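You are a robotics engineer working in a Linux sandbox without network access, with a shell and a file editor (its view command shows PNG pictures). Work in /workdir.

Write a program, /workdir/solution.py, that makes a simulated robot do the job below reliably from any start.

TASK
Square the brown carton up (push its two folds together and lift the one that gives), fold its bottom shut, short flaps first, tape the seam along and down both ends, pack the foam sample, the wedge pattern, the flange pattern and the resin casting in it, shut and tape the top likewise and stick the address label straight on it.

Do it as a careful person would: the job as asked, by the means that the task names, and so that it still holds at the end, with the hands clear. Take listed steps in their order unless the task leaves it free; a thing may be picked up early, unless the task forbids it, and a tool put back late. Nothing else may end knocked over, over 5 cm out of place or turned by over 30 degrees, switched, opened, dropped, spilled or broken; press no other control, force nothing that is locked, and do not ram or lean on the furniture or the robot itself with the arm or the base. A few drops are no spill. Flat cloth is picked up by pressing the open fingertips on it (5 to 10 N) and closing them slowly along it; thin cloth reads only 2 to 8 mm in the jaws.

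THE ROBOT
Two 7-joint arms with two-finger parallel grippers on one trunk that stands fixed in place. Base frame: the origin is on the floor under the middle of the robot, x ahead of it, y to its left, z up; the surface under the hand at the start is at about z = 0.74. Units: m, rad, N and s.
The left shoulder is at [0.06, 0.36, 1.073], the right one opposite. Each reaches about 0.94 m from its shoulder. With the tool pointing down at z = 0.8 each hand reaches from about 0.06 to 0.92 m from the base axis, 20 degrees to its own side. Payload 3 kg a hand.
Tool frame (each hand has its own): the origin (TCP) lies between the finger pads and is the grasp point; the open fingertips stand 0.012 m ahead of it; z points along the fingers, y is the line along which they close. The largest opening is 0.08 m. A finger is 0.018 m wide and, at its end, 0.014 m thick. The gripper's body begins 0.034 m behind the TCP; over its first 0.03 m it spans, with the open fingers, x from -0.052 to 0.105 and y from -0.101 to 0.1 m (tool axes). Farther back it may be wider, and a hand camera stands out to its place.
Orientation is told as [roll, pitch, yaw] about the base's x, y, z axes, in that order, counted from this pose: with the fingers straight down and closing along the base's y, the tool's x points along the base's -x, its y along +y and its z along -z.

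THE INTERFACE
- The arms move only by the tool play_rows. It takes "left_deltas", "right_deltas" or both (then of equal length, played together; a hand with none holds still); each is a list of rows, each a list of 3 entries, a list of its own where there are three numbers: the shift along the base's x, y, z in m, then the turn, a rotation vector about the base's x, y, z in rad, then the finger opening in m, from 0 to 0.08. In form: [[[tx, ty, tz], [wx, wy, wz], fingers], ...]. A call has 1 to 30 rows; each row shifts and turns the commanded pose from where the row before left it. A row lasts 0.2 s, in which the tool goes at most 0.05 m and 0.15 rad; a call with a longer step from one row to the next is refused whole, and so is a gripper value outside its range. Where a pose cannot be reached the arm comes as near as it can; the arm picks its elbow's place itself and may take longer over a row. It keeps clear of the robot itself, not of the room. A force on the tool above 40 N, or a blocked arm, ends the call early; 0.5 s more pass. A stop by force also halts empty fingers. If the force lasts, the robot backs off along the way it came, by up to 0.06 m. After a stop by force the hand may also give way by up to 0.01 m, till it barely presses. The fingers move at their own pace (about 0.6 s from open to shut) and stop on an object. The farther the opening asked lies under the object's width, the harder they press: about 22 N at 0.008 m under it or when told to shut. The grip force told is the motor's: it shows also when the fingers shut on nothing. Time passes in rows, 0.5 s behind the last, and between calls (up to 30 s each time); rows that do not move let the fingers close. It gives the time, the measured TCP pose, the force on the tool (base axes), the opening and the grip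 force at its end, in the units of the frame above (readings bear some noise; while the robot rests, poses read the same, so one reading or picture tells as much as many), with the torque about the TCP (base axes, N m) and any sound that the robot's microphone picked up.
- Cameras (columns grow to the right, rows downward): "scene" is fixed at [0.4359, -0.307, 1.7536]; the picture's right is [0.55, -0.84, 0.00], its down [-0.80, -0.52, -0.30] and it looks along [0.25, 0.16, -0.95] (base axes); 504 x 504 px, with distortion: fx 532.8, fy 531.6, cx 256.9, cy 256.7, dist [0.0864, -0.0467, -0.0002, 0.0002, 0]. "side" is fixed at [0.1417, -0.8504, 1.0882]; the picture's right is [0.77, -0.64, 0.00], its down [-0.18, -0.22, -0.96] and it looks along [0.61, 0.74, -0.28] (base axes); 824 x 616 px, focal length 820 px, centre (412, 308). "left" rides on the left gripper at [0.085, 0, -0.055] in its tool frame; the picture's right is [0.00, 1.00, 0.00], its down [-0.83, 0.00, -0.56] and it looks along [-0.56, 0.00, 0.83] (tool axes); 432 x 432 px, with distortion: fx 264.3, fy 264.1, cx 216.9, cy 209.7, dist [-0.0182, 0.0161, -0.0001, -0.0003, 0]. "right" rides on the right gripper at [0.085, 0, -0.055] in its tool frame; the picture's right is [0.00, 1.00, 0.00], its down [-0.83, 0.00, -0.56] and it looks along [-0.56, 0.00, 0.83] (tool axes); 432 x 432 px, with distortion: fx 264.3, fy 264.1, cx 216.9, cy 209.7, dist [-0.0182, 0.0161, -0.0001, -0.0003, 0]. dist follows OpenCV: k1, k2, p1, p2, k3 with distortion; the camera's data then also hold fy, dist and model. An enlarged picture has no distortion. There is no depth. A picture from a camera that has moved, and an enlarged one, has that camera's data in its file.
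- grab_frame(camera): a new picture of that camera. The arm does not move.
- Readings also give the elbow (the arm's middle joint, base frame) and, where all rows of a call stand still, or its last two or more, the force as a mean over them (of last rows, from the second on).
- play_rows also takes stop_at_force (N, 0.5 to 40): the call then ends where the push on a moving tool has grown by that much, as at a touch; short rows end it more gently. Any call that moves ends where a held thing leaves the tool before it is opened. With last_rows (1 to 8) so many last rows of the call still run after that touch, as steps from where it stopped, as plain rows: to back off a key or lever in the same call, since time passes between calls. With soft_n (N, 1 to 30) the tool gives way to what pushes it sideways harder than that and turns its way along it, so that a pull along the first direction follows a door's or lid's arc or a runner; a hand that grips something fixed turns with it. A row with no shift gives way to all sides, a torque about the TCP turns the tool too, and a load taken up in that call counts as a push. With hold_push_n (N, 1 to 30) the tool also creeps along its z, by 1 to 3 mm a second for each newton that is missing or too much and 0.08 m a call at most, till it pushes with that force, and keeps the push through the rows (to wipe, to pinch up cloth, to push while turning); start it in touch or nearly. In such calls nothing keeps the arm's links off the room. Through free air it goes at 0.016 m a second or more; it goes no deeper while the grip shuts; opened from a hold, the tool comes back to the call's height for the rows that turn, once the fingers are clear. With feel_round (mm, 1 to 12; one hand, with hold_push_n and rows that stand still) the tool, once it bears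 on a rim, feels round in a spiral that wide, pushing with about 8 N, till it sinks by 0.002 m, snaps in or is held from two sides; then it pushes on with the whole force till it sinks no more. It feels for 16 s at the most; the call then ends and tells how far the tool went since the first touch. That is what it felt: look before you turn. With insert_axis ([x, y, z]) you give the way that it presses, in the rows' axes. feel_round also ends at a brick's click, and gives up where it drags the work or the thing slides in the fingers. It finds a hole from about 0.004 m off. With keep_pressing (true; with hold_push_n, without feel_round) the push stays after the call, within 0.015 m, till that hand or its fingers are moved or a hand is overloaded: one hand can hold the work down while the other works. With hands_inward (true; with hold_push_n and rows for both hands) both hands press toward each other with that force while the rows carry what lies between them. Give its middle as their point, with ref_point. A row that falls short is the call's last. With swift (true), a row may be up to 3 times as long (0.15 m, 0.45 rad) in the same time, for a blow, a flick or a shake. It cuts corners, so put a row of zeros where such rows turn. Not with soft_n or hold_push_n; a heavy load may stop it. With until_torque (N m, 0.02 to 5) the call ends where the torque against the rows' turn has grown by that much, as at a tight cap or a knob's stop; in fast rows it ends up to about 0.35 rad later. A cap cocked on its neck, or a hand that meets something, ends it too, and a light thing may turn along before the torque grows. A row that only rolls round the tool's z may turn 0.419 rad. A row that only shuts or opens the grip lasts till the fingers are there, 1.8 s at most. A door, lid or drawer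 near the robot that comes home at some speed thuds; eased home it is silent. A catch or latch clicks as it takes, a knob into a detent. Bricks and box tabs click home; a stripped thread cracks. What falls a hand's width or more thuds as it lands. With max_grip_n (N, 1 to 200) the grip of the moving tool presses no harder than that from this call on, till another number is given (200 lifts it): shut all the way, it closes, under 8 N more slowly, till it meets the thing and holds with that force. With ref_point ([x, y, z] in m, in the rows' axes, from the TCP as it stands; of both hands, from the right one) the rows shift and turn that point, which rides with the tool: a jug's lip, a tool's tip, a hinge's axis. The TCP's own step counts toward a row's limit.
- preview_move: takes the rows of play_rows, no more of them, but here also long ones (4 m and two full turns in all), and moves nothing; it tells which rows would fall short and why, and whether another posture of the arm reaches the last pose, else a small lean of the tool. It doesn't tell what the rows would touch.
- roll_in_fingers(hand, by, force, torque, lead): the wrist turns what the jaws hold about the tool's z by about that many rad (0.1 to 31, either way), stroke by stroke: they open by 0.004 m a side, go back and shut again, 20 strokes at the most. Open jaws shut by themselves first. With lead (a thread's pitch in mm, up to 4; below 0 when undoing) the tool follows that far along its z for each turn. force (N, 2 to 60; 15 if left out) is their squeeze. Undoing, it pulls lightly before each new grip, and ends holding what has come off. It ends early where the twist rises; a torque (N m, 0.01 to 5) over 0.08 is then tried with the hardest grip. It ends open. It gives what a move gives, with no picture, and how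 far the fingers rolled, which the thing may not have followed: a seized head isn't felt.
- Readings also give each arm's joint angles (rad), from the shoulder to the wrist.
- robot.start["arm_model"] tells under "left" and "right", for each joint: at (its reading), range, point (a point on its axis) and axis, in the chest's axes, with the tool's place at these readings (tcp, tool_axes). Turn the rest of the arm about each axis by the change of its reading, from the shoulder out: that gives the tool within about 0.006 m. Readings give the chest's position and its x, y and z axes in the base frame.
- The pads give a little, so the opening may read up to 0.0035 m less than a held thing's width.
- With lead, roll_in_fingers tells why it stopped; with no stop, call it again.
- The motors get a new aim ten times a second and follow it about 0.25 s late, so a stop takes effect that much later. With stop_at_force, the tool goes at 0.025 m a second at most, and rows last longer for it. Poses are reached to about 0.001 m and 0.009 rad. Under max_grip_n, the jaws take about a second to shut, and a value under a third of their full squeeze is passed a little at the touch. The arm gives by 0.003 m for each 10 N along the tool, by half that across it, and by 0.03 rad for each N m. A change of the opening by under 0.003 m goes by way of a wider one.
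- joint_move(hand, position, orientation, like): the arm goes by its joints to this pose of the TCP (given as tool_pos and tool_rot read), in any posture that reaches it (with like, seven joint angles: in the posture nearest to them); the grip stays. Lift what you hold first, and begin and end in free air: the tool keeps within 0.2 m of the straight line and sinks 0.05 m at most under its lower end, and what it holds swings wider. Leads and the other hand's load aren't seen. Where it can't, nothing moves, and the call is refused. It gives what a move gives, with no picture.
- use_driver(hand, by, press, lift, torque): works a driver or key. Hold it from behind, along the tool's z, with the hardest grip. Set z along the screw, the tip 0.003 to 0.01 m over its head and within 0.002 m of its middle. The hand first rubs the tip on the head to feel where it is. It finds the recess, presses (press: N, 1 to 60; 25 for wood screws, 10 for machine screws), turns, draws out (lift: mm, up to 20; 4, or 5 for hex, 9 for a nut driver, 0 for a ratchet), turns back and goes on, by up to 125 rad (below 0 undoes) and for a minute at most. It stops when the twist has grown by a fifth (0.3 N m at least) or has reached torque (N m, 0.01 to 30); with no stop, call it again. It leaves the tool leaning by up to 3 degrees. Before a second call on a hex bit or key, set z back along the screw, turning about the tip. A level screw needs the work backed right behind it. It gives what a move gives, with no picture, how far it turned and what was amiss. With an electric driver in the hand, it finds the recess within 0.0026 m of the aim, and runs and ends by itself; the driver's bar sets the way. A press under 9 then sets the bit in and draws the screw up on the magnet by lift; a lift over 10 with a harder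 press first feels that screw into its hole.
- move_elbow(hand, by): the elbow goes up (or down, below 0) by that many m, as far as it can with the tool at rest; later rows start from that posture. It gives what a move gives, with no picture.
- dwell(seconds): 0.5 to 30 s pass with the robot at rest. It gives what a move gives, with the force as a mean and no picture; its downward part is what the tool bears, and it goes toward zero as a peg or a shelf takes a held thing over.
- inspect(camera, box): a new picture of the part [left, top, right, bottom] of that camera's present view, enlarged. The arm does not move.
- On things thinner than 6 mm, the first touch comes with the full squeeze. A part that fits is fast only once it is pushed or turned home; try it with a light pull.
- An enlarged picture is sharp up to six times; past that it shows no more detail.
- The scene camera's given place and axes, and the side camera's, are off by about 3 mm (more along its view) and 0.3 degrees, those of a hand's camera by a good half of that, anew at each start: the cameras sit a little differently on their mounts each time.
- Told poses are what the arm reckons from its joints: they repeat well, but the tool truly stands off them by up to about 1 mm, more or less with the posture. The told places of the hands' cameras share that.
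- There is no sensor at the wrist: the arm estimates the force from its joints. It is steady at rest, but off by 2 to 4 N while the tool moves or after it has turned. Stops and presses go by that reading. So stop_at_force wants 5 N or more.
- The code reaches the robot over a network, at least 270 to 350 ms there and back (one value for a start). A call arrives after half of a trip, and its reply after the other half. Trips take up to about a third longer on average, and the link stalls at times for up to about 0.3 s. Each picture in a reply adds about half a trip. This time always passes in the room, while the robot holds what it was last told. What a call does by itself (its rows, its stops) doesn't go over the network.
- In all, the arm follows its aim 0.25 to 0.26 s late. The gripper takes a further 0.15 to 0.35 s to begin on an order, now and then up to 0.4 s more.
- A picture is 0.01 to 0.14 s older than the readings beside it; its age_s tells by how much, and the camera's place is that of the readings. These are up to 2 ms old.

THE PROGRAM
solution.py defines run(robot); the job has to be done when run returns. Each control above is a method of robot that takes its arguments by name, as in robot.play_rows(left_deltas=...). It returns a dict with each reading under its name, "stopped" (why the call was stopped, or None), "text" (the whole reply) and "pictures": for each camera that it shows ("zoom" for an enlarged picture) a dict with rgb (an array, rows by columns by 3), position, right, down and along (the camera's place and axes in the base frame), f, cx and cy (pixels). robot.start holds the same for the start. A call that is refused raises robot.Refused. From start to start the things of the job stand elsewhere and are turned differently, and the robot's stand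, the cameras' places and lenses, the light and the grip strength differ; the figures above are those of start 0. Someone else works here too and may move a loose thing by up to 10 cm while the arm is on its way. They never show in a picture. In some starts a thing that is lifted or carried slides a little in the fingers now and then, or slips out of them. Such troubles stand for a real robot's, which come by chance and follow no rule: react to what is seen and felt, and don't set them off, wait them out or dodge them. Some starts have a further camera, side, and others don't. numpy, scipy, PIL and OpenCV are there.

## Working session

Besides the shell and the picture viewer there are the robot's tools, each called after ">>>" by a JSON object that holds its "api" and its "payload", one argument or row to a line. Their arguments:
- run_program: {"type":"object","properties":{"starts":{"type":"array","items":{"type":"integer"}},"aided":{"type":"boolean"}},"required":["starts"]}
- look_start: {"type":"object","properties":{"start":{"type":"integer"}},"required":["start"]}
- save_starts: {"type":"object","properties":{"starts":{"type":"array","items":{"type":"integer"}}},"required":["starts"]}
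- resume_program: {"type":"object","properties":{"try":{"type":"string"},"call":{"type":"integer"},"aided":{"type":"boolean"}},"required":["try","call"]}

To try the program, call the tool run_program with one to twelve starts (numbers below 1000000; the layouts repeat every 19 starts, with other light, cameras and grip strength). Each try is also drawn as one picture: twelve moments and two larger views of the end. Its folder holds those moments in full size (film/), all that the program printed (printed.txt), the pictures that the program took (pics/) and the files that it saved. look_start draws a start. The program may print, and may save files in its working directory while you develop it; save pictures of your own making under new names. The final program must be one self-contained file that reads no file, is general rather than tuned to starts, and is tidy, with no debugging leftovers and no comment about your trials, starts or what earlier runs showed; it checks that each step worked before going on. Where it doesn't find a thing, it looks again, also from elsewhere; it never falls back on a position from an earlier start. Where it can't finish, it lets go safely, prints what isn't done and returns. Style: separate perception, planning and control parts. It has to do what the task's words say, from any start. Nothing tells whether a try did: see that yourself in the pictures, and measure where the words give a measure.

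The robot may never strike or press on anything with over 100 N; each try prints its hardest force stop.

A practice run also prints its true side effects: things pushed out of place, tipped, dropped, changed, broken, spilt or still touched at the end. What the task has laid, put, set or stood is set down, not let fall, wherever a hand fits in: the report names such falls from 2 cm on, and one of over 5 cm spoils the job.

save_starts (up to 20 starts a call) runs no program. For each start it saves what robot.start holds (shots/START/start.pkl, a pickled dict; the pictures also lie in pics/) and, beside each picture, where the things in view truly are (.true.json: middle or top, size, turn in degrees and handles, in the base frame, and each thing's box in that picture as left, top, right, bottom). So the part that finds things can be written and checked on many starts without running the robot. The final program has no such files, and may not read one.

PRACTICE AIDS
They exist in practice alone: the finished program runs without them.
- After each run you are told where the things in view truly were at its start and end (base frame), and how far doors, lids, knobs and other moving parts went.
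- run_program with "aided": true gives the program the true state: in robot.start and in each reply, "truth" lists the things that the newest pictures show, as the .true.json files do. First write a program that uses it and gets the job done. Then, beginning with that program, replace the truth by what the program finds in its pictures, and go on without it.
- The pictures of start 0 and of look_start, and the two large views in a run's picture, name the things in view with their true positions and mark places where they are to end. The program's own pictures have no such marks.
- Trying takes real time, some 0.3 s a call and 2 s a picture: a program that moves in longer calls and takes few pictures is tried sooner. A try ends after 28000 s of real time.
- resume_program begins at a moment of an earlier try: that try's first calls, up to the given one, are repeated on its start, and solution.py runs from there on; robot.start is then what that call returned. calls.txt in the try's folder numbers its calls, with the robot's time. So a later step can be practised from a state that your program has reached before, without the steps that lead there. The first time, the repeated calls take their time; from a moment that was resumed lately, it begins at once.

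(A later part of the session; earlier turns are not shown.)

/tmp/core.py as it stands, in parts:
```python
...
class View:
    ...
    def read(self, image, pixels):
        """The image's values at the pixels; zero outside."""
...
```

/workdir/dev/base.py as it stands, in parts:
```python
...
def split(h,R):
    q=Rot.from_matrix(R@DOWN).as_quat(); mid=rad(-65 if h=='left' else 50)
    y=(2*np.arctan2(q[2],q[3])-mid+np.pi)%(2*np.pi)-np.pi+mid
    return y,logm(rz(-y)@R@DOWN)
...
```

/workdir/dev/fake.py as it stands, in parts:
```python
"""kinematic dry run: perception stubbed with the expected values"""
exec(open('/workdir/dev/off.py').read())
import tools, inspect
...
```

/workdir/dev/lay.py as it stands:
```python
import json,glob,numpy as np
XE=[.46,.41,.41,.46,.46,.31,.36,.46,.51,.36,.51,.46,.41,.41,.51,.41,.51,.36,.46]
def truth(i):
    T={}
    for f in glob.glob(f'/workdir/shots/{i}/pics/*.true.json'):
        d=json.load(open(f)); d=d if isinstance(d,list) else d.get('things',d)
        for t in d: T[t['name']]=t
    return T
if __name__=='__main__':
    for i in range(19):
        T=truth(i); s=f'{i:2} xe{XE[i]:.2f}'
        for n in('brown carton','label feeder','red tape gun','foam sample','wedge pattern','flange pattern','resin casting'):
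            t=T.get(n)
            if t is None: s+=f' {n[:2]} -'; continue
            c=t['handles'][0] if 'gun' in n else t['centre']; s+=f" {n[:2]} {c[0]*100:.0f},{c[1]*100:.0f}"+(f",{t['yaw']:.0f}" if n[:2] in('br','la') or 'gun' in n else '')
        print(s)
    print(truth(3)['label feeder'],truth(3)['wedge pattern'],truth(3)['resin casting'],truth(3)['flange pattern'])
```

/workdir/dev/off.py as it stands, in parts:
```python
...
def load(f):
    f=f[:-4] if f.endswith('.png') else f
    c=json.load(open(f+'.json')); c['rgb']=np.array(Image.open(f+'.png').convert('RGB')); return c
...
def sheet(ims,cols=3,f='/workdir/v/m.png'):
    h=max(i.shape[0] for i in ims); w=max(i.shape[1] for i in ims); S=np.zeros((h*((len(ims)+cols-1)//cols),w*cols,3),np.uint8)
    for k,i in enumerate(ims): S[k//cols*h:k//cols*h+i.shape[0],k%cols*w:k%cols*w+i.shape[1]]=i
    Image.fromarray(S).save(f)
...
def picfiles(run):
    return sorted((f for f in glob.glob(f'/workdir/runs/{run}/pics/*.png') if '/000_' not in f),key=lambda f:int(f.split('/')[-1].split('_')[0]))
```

```bash
cd /workdir; cat > /tmp/ends.py <<'E'
exec(open('/workdir/dev/off.py').read())
ims=[]
for d in sorted(glob.glob(f'/workdir/runs/{sys.argv[1]}_start*'),key=lambda s:int(s.split('start')[1])):
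    run=d.split('/')[-1]
    for f in picfiles(run)[-2:]:
        im=load(f)['rgb'][110:320,100:340].copy(); cv2.putText(im,run.split('start')[1],(3,15),0,0.5,(0,255,255)); ims.append(cv2.resize(im,None,fx=1.25,fy=1.25,interpolation=cv2.INTER_CUBIC))
sheet(ims,6)
E
python3 /tmp/ends.py 066; grep -h "FIND_STUCK" runs/066*/log.txt | awk 'NR%2==0' | cut -c1-70; grep -h TAPE_COVER runs/066*/log.txt | grep -v "\[0. 0. 0.\]" | cut -d' ' -f4-10 | sort | uniq -c; sed -n '/STEP 2/,/STEP 4/p' runs/066_start103/log.txt | cut -c1-210
```

```text
[301 828] FIND_STUCK_LABEL [-0.026 -0.041  0.791] cpu0.1
[295 814] FIND_STUCK_LABEL [-0.026 -0.042  0.64 ] cpu0.1
[275 762] FIND_STUCK_LABEL [-0.026 -0.042  0.689] cpu0.1
[337 898] FIND_STUCK_LABEL [-0.025 -0.042  0.6  ] cpu0.1
[296 794] FIND_STUCK_LABEL [-0.025 -0.042  1.217] cpu0.1
[279 760] FIND_STUCK_LABEL [-0.027 -0.041  1.327] cpu0.1
[289 812] FIND_STUCK_LABEL [-0.025 -0.04   0.851] cpu0.1
[286 774] FIND_STUCK_LABEL [-0.025 -0.039  0.551] cpu0.1
[300 790] FIND_STUCK_LABEL [-0.025 -0.041  0.195] cpu0.1
[295 800] FIND_STUCK_LABEL [-0.026 -0.042  0.57 ] cpu0.1
[287 768] FIND_STUCK_LABEL [-0.026 -0.043  1.073] cpu0.1
[274 731] FIND_STUCK_LABEL [-0.023 -0.043  0.606] cpu0.1
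      7 [0.    0.  
      2 [0.    0.012 0. 
      1 [0.    0.016 0. 
      1 [0.    0.016 0.02 ]
      1 [0.    0.016 0.024] cpu0.0
      1 [0.05 0.   0.  ]
      1 [0.9  0.04 0.04] cpu0.0
      1 [1.   0.   0.04]
     34 [1.   0.04 0.04] cpu0.0
[20 58] STEP 2 square the carton up
[21 63]   square_up/see_lying_carton/see_carton/travel 16  l653,-5,1071 F4,-0,-0 w80 q0.2,0.4,0.4,1.5,-0.1,1.1,-0.5 g0 r587,-300,1071 F1,0,2 w80 q0.1,-0.1,-0.0,2.2,0.1,0.9,-0.6 g0
[23 63] SEE square_up/see_lying_carton 734,-178,-102.7 stage 0 [3.] score 1.00 cpu0.3
[23 63] PLAN_DRAG 611,-240,-92.0 cpu0.2
[24 68]   square_up 9  l678,-111,890 F3,-1,-1 w0 q0.4,0.9,0.4,1.2,-0.3,1.0,-0.6 g31 r754,-401,894 F0,1,2 w0 q-0.1,0.7,0.0,1.6,0.1,1.0,-2.0 g31
[27 76]   square_up 29  l544,-184,858 F4,-1,0 w0 q0.6,0.8,0.3,1.5,-0.3,0.8,-0.1 g31 r672,-455,863 F-1,0,2 w0 q-0.2,0.5,0.1,1.9,0.1,0.8,-2.2 g30
[28 79]   square_up/see_lying_carton/see_carton/travel 11  l499,-85,1070 F4,-1,-2 w80 q0.4,0.2,0.4,1.9,-0.1,1.0,-0.1 g0 r487,-388,1070 F1,-1,1 w80 q-0.2,-0.4,0.1,2.5,0.2,1.0,-1.1 g0
[30 79] SEE square_up/see_lying_carton 613,-240,-91.5 stage 0 [2.] score 1.00 cpu0.2
[31 82]   square_up 7  l616,-109,885 F4,0,-1 w50 q0.4,0.8,0.4,1.5,-0.2,0.9,-0.8 g0 r606,-515,894 F-0,-1,-2 w18 q-0.4,0.3,0.0,2.1,0.3,0.8,-0.6 g0
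[34 90]   square_up 30  l616,-117,755 F2,4,-2 w50 q0.2,1.1,0.5,1.6,-0.2,0.4,-1.0 g0 r608,-436,888 F-0,-5,2 w19 q-0.3,0.3,0.1,2.2,0.4,0.7,-0.4 g1
[35 97]   square_up 30  l619,19,896 F2,1,-1 w50 q-0.2,0.6,0.8,2.0,-0.1,0.5,-1.1 g0 r610,-346,916 F-0,-0,6 w18 q-0.2,0.2,0.1,2.2,0.4,0.7,-0.3 g0
[36 101]   square_up 10  l619,19,896 F2,1,-1 w50 q-0.2,0.6,0.8,2.0,-0.1,0.5,-1.1 g0 r607,-444,932 F1,-1,0 w18 q-0.3,0.2,0.1,2.1,0.3,0.8,-0.4 g0
[37 104]   square_up/see_lying_carton/see_carton/travel 9  l497,-85,1071 F6,-1,-2 w80 q0.1,0.2,0.8,1.9,-0.2,1.0,-0.0 g0 r490,-388,1070 F-0,0,1 w80 q-0.2,-0.4,0.1,2.5,0.1,1.0,-1.1 g0
[39 104] SEE square_up/see_lying_carton 612,-233,-91.4 stage 0 [63.] score 0.98 cpu0.2
[39 104] STEP 3 stand the carton bottom up
[40 107]   stand_up/see_carton/travel 3  l496,-79,1130 F4,-2,-1 w80 q0.1,0.2,0.8,1.8,-0.1,1.1,-0.1 g0 r490,-382,1131 F0,-1,1 w80 q-0.1,-0.4,0.1,2.4,0.1,1.1,-1.0 g0
[42 107] SEE stand_up 612,-233,-91.4 stage 1 [63.] score 0.97 cpu0.2
[43 115]   stand_up/carry 30  l606,-141,869 F1,10,1 w50 q-0.0,1.1,0.8,1.9,-0.3,-0.4,-1.4 g0 r595,-398,869 F-1,-9,2 w50 q0.3,0.5,-0.6,2.3,1.6,1.2,-3.4 g1
[44 122]   stand_up/carry 30  l672,46,962 F3,4,-9 w50 q-0.2,1.2,1.0,1.0,0.1,1.7,-1.0 g0 r565,-294,962 F2,0,0 w50 q0.5,0.4,-0.7,2.1,1.1,1.7,-1.7 g0
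[45 124]   stand_up/carry 2  l675,56,1022 F2,3,-8 w50 q-0.2,1.2,1.0,0.9,0.1,1.8,-1.0 g0 r563,-304,1022 F2,1,0 w50 q0.5,0.3,-0.7,2.1,1.0,1.7,-1.6 g0
[46 127]   stand_up/see_carton/travel 9  l541,60,1132 F4,-0,-2 w80 q-0.7,-0.1,1.2,2.0,0.2,1.1,-0.8 g0 r448,-230,1132 F-0,-0,2 w80 q0.4,-0.5,-0.1,2.5,-0.0,1.1,-0.3 g0
[47 130] JM stand_up/see_carton/travel/reposture left 538,60,1131 [ 0.3 -0.   0.2  2.   0.1  1.1 -0.7] None
[49 130] SEE stand_up 601,-119,-106.1 stage 0 [86.] score 0.97 cpu0.2
[50 138]   stand_up/carry 30  l645,3,869 F3,10,-2 w50 q0.2,0.7,0.2,1.7,0.9,0.9,-2.1 g1 r569,-242,870 F-2,-8,2 w50 q2.0,-0.7,-1.9,2.4,0.7,0.2,-2.1 g0
[51 141]   stand_up/carry 10  l662,60,1010 F1,4,-2 w50 q0.1,0.5,0.2,1.7,0.9,1.2,-2.0 g0 r549,-301,1010 F1,-0,1 w50 q1.3,-0.4,-1.3,2.5,0.7,0.7,-1.9 g0
[52 144]   stand_up/see_carton/travel 9  l538,60,1131 F4,-1,0 w80 q0.3,-0.0,0.2,2.0,0.1,1.1,-0.7 g0 r447,-230,1131 F0,-0,1 w80 q0.4,-0.5,-0.1,2.5,0.0,1.1,-0.3 g0
[54 144] SEE stand_up 606,-120,-105.8 stage 0 [86.] score 0.95 cpu0.2
[55 152]   stand_up/carry 30  l646,3,870 F3,11,-0 w50 q0.2,0.7,0.2,1.7,0.9,0.9,-2.2 g0 r570,-243,870 F-2,-10,2 w50 q2.1,-0.6,-2.0,2.4,0.9,0.3,-2.2 g0
[56 155]   stand_up/carry 10  l663,60,1009 F1,2,-4 w50 q0.1,0.5,0.2,1.7,0.8,1.2,-2.0 g0 r551,-299,1010 F2,-1,2 w50 q1.2,-0.3,-1.2,2.5,0.9,0.8,-2.0 g0
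[57 158]   stand_up/see_carton/travel 9  l539,60,1132 F4,-0,1 w80 q0.3,-0.0,0.3,2.0,0.1,1.1,-0.7 g0 r448,-230,1132 F-1,-0,1 w80 q0.3,-0.5,-0.0,2.5,0.0,1.1,-0.3 g0
[59 158] SEE stand_up 606,-120,-105.6 stage 0 [85.] score 0.96 cpu0.2
[60 166]   stand_up/carry 30  l646,4,870 F3,12,-0 w50 q0.2,0.7,0.3,1.7,0.9,0.9,-2.1 g0 r569,-242,870 F-2,-10,4 w50 q1.0,0.5,-1.0,2.4,1.7,1.1,-2.5 g0
[61 168]   stand_up/carry 10  l663,61,1010 F1,2,-4 w50 q0.1,0.5,0.2,1.7,0.8,1.2,-2.0 g0 r551,-300,1009 F1,-1,2 w50 q1.1,-0.2,-1.2,2.5,0.9,0.8,-2.0 g0
[61 168] TROUBLE it doesn't stand square
[64 171]   let_go/back_off 4  l668,76,1034 F1,2,-2 w50 q0.0,0.5,0.2,1.6,0.8,1.2,-2.0 g0
[65 173]   let_go/back_off 4  r545,-316,1034 F1,1,2 w50 q1.0,-0.3,-1.1,2.5,0.8,0.8,-1.9 g0
[66 176]   let_go/back_off 12  l668,76,1094 F1,3,-3 w50 q0.0,0.4,0.2,1.6,0.8,1.3,-1.9 g0
[67 179]   let_go/back_off 12  r546,-316,1095 F1,-1,1 w50 q0.9,-0.4,-0.9,2.4,0.7,0.9,-1.8 g0
[68 182]   stand_up/see_carton/travel 9  l538,61,1130 F3,0,-1 w80 q0.2,-0.0,0.3,2.0,0.1,1.1,-0.7 g0 r448,-230,1131 F2,-1,1 w80 q0.3,-0.5,0.0,2.5,0.0,1.1,-0.3 g0
[70 182] SEE stand_up 605,-119,-105.5 stage 0 [86.] score 0.96 cpu0.2
[71 190]   stand_up/carry 30  l646,3,870 F4,14,-3 w50 q0.1,0.7,0.3,1.7,0.9,0.9,-2.1 g0 r568,-242,870 F-2,-9,6 w50 q0.9,0.4,-0.9,2.4,1.7,1.1,-2.5 g0
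[72 193]   stand_up/carry 10  l662,60,1010 F0,2,-3 w50 q0.1,0.5,0.2,1.7,0.8,1.2,-2.0 g0 r550,-300,1010 F0,-1,2 w50 q1.0,-0.2,-1.1,2.5,1.0,0.8,-2.1 g0
[73 197]   stand_up/see_carton/travel 9  l538,59,1131 F4,-1,-1 w80 q0.3,-0.0,0.3,2.0,0.1,1.1,-0.7 g0 r447,-229,1131 F0,-0,1 w80 q0.3,-0.5,0.0,2.5,0.0,1.1,-0.3 g0
[75 197] SEE stand_up 606,-120,-105.7 stage 0 [85.] score 0.97 cpu0.2
[76 205]   stand_up/carry 30  l646,3,870 F1,10,0 w50 q0.1,0.7,0.3,1.7,0.9,0.9,-2.1 g0 r570,-243,869 F-1,-8,4 w50 q0.9,0.4,-0.9,2.4,1.7,1.1,-2.5 g0
[77 208]   stand_up/carry 10  l663,61,1010 F0,2,-3 w50 q0.0,0.5,0.3,1.7,0.8,1.2,-2.0 g0 r550,-301,1010 F0,-0,1 w50 q1.0,-0.2,-1.1,2.5,1.0,0.9,-2.1 g0
[78 211]   stand_up/see_carton/travel 9  l539,61,1131 F3,1,-0 w80 q0.2,-0.0,0.3,2.0,0.1,1.1,-0.7 g0 r448,-230,1131 F0,-1,2 w80 q0.3,-0.5,0.0,2.5,0.0,1.1,-0.3 g0
[80 211] SEE stand_up 606,-119,-105.7 stage 0 [86.] score 0.95 cpu0.2
[81 219]   stand_up/carry 30  l646,3,870 F4,12,-2 w50 q0.1,0.7,0.3,1.7,0.9,0.9,-2.1 g0 r570,-243,870 F-2,-9,2 w50 q0.9,0.4,-0.9,2.4,1.6,1.1,-2.5 g1
[82 222]   stand_up/carry 10  l663,60,1009 F0,2,-4 w50 q0.0,0.5,0.3,1.7,0.8,1.2,-2.0 g0 r551,-300,1010 F1,0,2 w50 q1.0,-0.2,-1.1,2.5,1.0,0.8,-2.1 g0
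[83 224]   stand_up/see_carton/travel 9  l539,59,1132 F4,1,-1 w80 q0.2,-0.0,0.3,2.0,0.1,1.1,-0.7 g0 r448,-230,1131 F-1,-0,1 w80 q0.3,-0.5,0.0,2.5,0.0,1.1,-0.3 g0
[85 224] SEE stand_up 606,-119,-106.0 stage 0 [86.] score 0.96 cpu0.2
[86 232]   stand_up/carry 30  l646,3,870 F3,10,-1 w50 q0.1,0.7,0.3,1.7,0.9,0.9,-2.1 g0 r570,-243,870 F-1,-8,3 w50 q0.9,0.4,-0.9,2.4,1.6,1.1,-2.5 g0
[87 235]   stand_up/carry 10  l663,60,1010 F0,2,-4 w50 q0.0,0.5,0.3,1.7,0.8,1.2,-2.0 g0 r550,-300,1011 F1,-2,2 w50 q1.0,-0.2,-1.0,2.5,1.0,0.9,-2.1 g0
[87 235] TROUBLE it doesn't stand square
[90 238]   let_go/back_off 4  l668,77,1035 F0,3,-5 w50 q0.0,0.5,0.3,1.6,0.8,1.2,-2.0 g0
[91 239]   let_go/back_off 4  r546,-317,1034 F1,-0,2 w50 q0.9,-0.3,-1.0,2.5,0.9,0.9,-2.0 g0
[92 243]   let_go/back_off 12  l667,76,1094 F-0,2,-4 w50 q-0.0,0.4,0.3,1.6,0.8,1.3,-1.9 g0
[93 246]   let_go/back_off 12  r546,-316,1095 F0,-0,1 w50 q0.8,-0.4,-0.9,2.4,0.7,0.9,-1.8 g0
[94 249]   stand_up/see_carton/travel 9  l538,61,1131 F4,-1,-0 w80 q0.2,-0.0,0.3,2.0,0.1,1.1,-0.7 g0 r448,-231,1132 F-1,-0,0 w80 q0.3,-0.5,0.0,2.5,0.1,1.1,-0.3 g0
[96 249] SEE stand_up 606,-119,-105.7 stage 0 [86.] score 0.96 cpu0.2
[97 257]   stand_up/carry 30  l646,3,870 F4,10,-2 w50 q0.1,0.7,0.3,1.7,0.8,0.9,-2.1 g0 r570,-244,869 F-3,-8,4 w50 q0.9,0.4,-0.8,2.4,1.6,1.1,-2.5 g0
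[98 260]   stand_up/carry 10  l663,60,1010 F1,3,-3 w50 q-0.0,0.5,0.3,1.7,0.8,1.2,-2.0 g0 r551,-300,1010 F0,-0,2 w50 q0.9,-0.2,-1.0,2.5,1.0,0.9,-2.1 g0
[99 262]   stand_up/see_carton/travel 9  l539,60,1131 F4,0,-1 w80 q0.2,-0.0,0.4,2.0,0.1,1.1,-0.7 g0 r449,-231,1131 F1,-0,0 w80 q0.3,-0.5,0.0,2.5,0.0,1.1,-0.3 g0
[101 262] SEE stand_up 606,-120,-105.5 stage 0 [86.] score 0.96 cpu0.2
[102 270]   stand_up/carry 30  l646,4,869 F3,10,-2 w50 q0.1,0.7,0.4,1.7,0.8,0.9,-2.1 g0 r569,-242,870 F-2,-9,6 w50 q0.9,0.4,-0.8,2.4,1.6,1.1,-2.5 g0
[103 274]   stand_up/carry 10  l662,60,1009 F-0,3,-3 w50 q-0.0,0.5,0.3,1.7,0.8,1.2,-2.0 g0 r551,-300,1010 F0,-1,2 w50 q0.9,-0.2,-1.0,2.5,1.0,0.9,-2.1 g0
[104 276]   stand_up/see_carton/travel 9  l538,60,1130 F4,-1,-0 w80 q0.2,-0.0,0.4,2.0,0.1,1.1,-0.7 g0 r448,-230,1131 F-1,0,1 w80 q0.3,-0.5,0.0,2.5,0.1,1.1,-0.3 g0
[106 276] SEE stand_up 606,-119,-106.0 stage 0 [86.] score 0.97 cpu0.2
[106 276] STEP 4 fold the bottom shut
```

View /workdir/v/m.png

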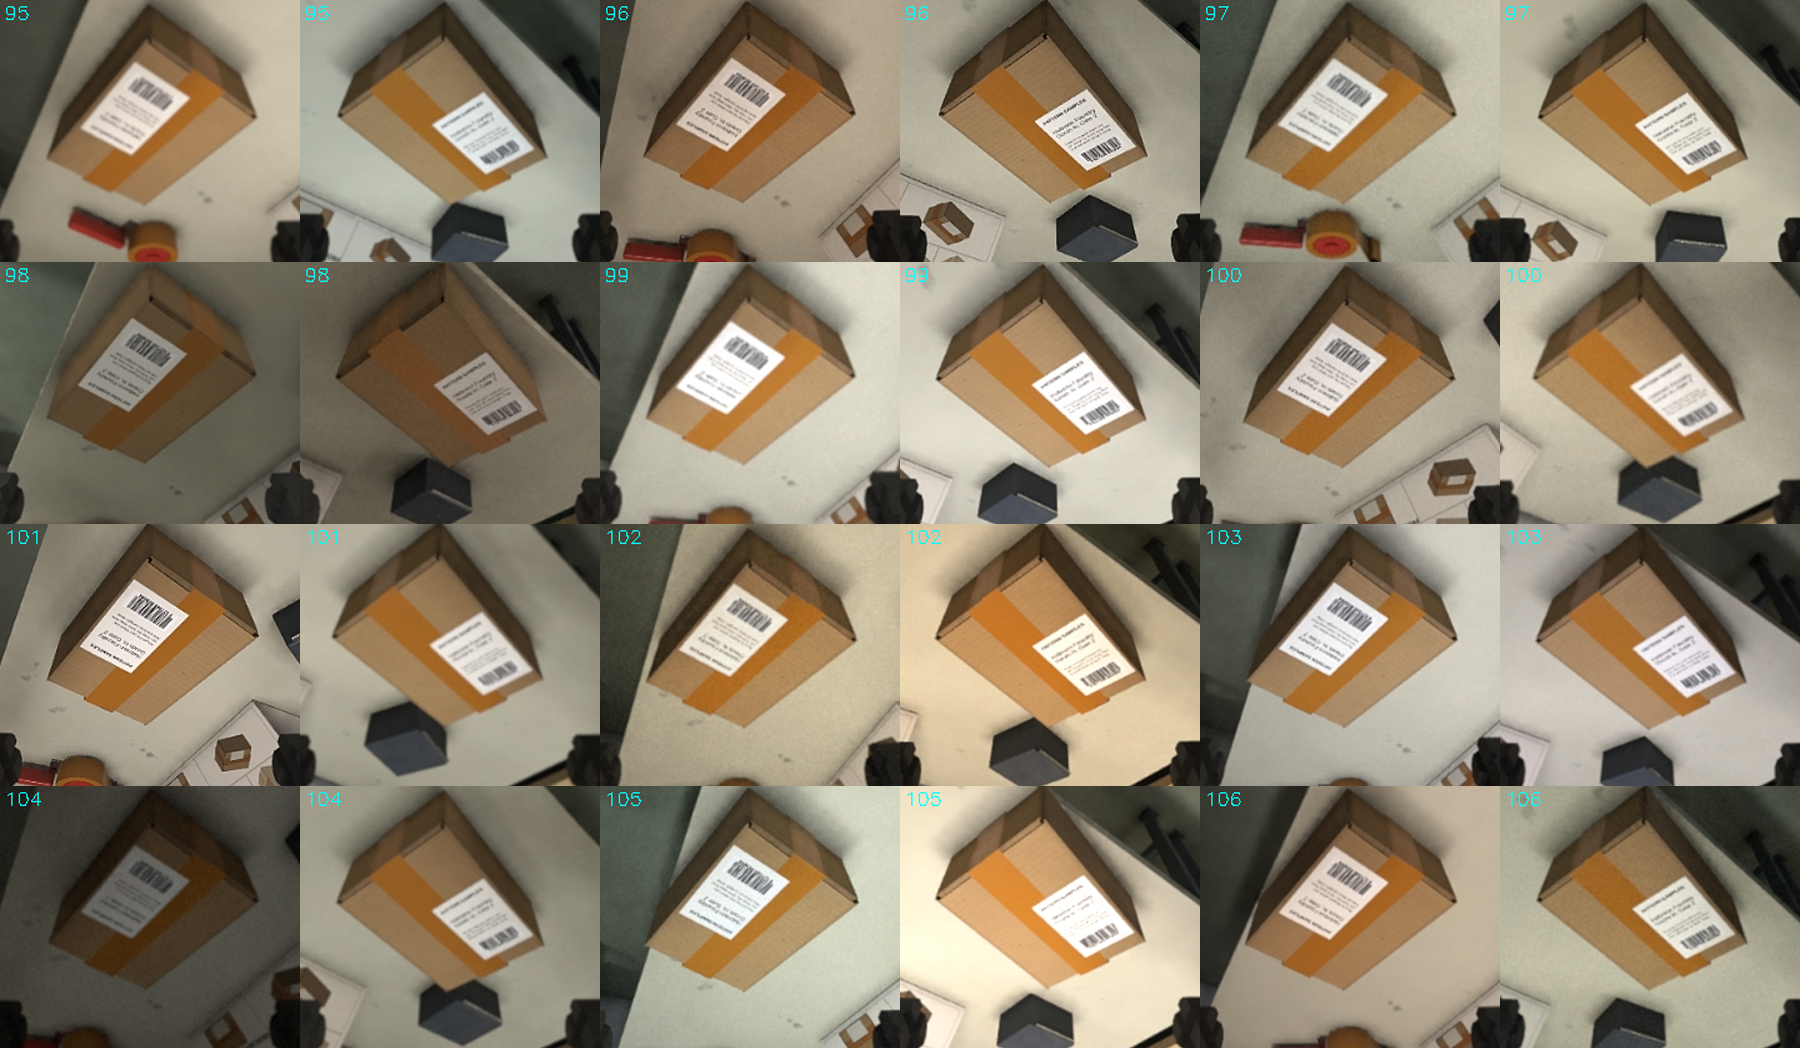

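```bash
cd /workdir && grep -n "def stand_up" -A75 src/5_job.py
```

```text
340:    def stand_up(self):
341-        """The hands square the carton as they clamp it, and it stays so while it stands."""
342-        work = self.layout.work
343-        standing = (lambda state: standing_carton(STILTS, OPEN, state[0]), [(90,), (70,)])
344-        for _ in range(4):
345-            stage, state, _ = self.see_carton(0.1, standing, (lying_shape, [(68,), (85,)]))
346-            if stage == 1:
347-                self.carton = Place(*self.carton.to_base(X * cos(state[0]) * WIDTH / 2)[:2], self.carton.yaw)
348-                pivot = Place(*self.layout.squaring.to_base(X * 0.03)[:2], self.layout.squaring.yaw)
349-                self.carry(STAND_UP, pivot, pivot if self.layout.cramped else work)
350-            elif abs(state[0] - 90) > 4 or not self.carton.near(work, 0.022, 7):
351-                self.carry(SHIFT, work, work)
352-            else:
353-                return
354-        raise Trouble("it doesn't stand square")
355-
356-    def fold_flaps(self, middle):
357-        begun = OPEN if middle == STILTS else FLARED
358-        states = [begun, SHORT_FOLDED[:2] + begun[2:], ALL_FOLDED[:3] + begun[3:], ALL_FOLDED]
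359-        flaps = self.see_flaps(middle, *states)
360-        if min(flaps[:2]) < 32 and max(flaps[2:]) < 15:
361-            self.arms.play(at(self.carton, short_flap_stroke(middle, 130 if middle == STILTS else 120)))
362-            flaps = self.see_flaps(middle, *states)
363-            if min(flaps[:2]) < 32:
364-                raise Trouble("a short flap is still up")
365-        if min(flaps[2:]) < 28:
366-            near, far = np.minimum(flaps[2:], (begun[2], 3)) - 3
367-            self.arms.play(self.arms.easiest([at(self.carton, long_flap_stroke(self.carton, middle, near, far, fold))
368-                                              for fold in (-90, -35, -20, -5, 10)]))
369-            flaps = self.see_flaps(middle, *states)
370-        if min(flaps[2:]) < 28:
371-            raise Trouble("a long flap is still up")
372-
373-    def turn_upright(self):
374-        turning = self.layout.turning
375-        for _ in range(5):
376-            views = self.see_carton(0.1, *map(rigid, POSTURES.values()))[2]
377-            posture, self.carton = find_posture(views, self.carton)
378-            if posture == "upright":
379-                return
380-            if posture == "bottom up" and self.layout.cramped:
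381-                self.bring_shut_carton(STILTS, turning)
382-            self.carry(LAY_DOWN if posture == "bottom up" else SET_UPRIGHT, turning, turning)
383-        raise Trouble("it doesn't turn over")
384-
385-    def flare(self):
386-        flaps = self.see_flaps(SHUT, OPEN, FLARED)
387-        if max(flaps[2:]) > -12:
388-            self.arms.play(at(self.carton, flaring_stroke()))
389-            flaps = self.see_flaps(SHUT, OPEN, FLARED)
390-        if max(flaps[2:]) > -12:
391-            raise Trouble("a long flap is still in the way")
392-
393-    # ---- Taping ----
394-
395-    def see_gun(self, boxes):
396-        """Look at the gun from over its last place, or else seek it all over the table."""
397-        above = gun_grasp(self.gun).shifted(-0.03 * heading(self.gun.yaw)).up(0.2).jaws(0.08)
398-        found, sides = None, (1, -1)
399-        if hand_room("right", above, boxes) > 0.02:
400-            self.arms.travel((None, above))
401-            found = find_gun(self.look("right"), around(self.gun, 0.13), sides)
402-        for _ in range(3):
403-            if found is None:
404-                self.arms.travel((None, looking(vec(0.62, -0.56, TABLE), 0, 72, 0.55).jaws(0.08)))
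405-                views = self.look("right")
406-                found = find_gun(views, GUN_AREA, sides)
407-            if found is None:
408-                views += self.look_over_table()
409-                found = find_gun(views[1:], GUN_AREA, sides)
410-            if found:
411-                return found
412-            standing = find_gun_on_edge(views, GUN_AREA)
413-            if standing is None:
414-                break
415-            if not self.arms.try_play(alone("right", *plan_gun_tipping(standing.place, standing.state))):
```

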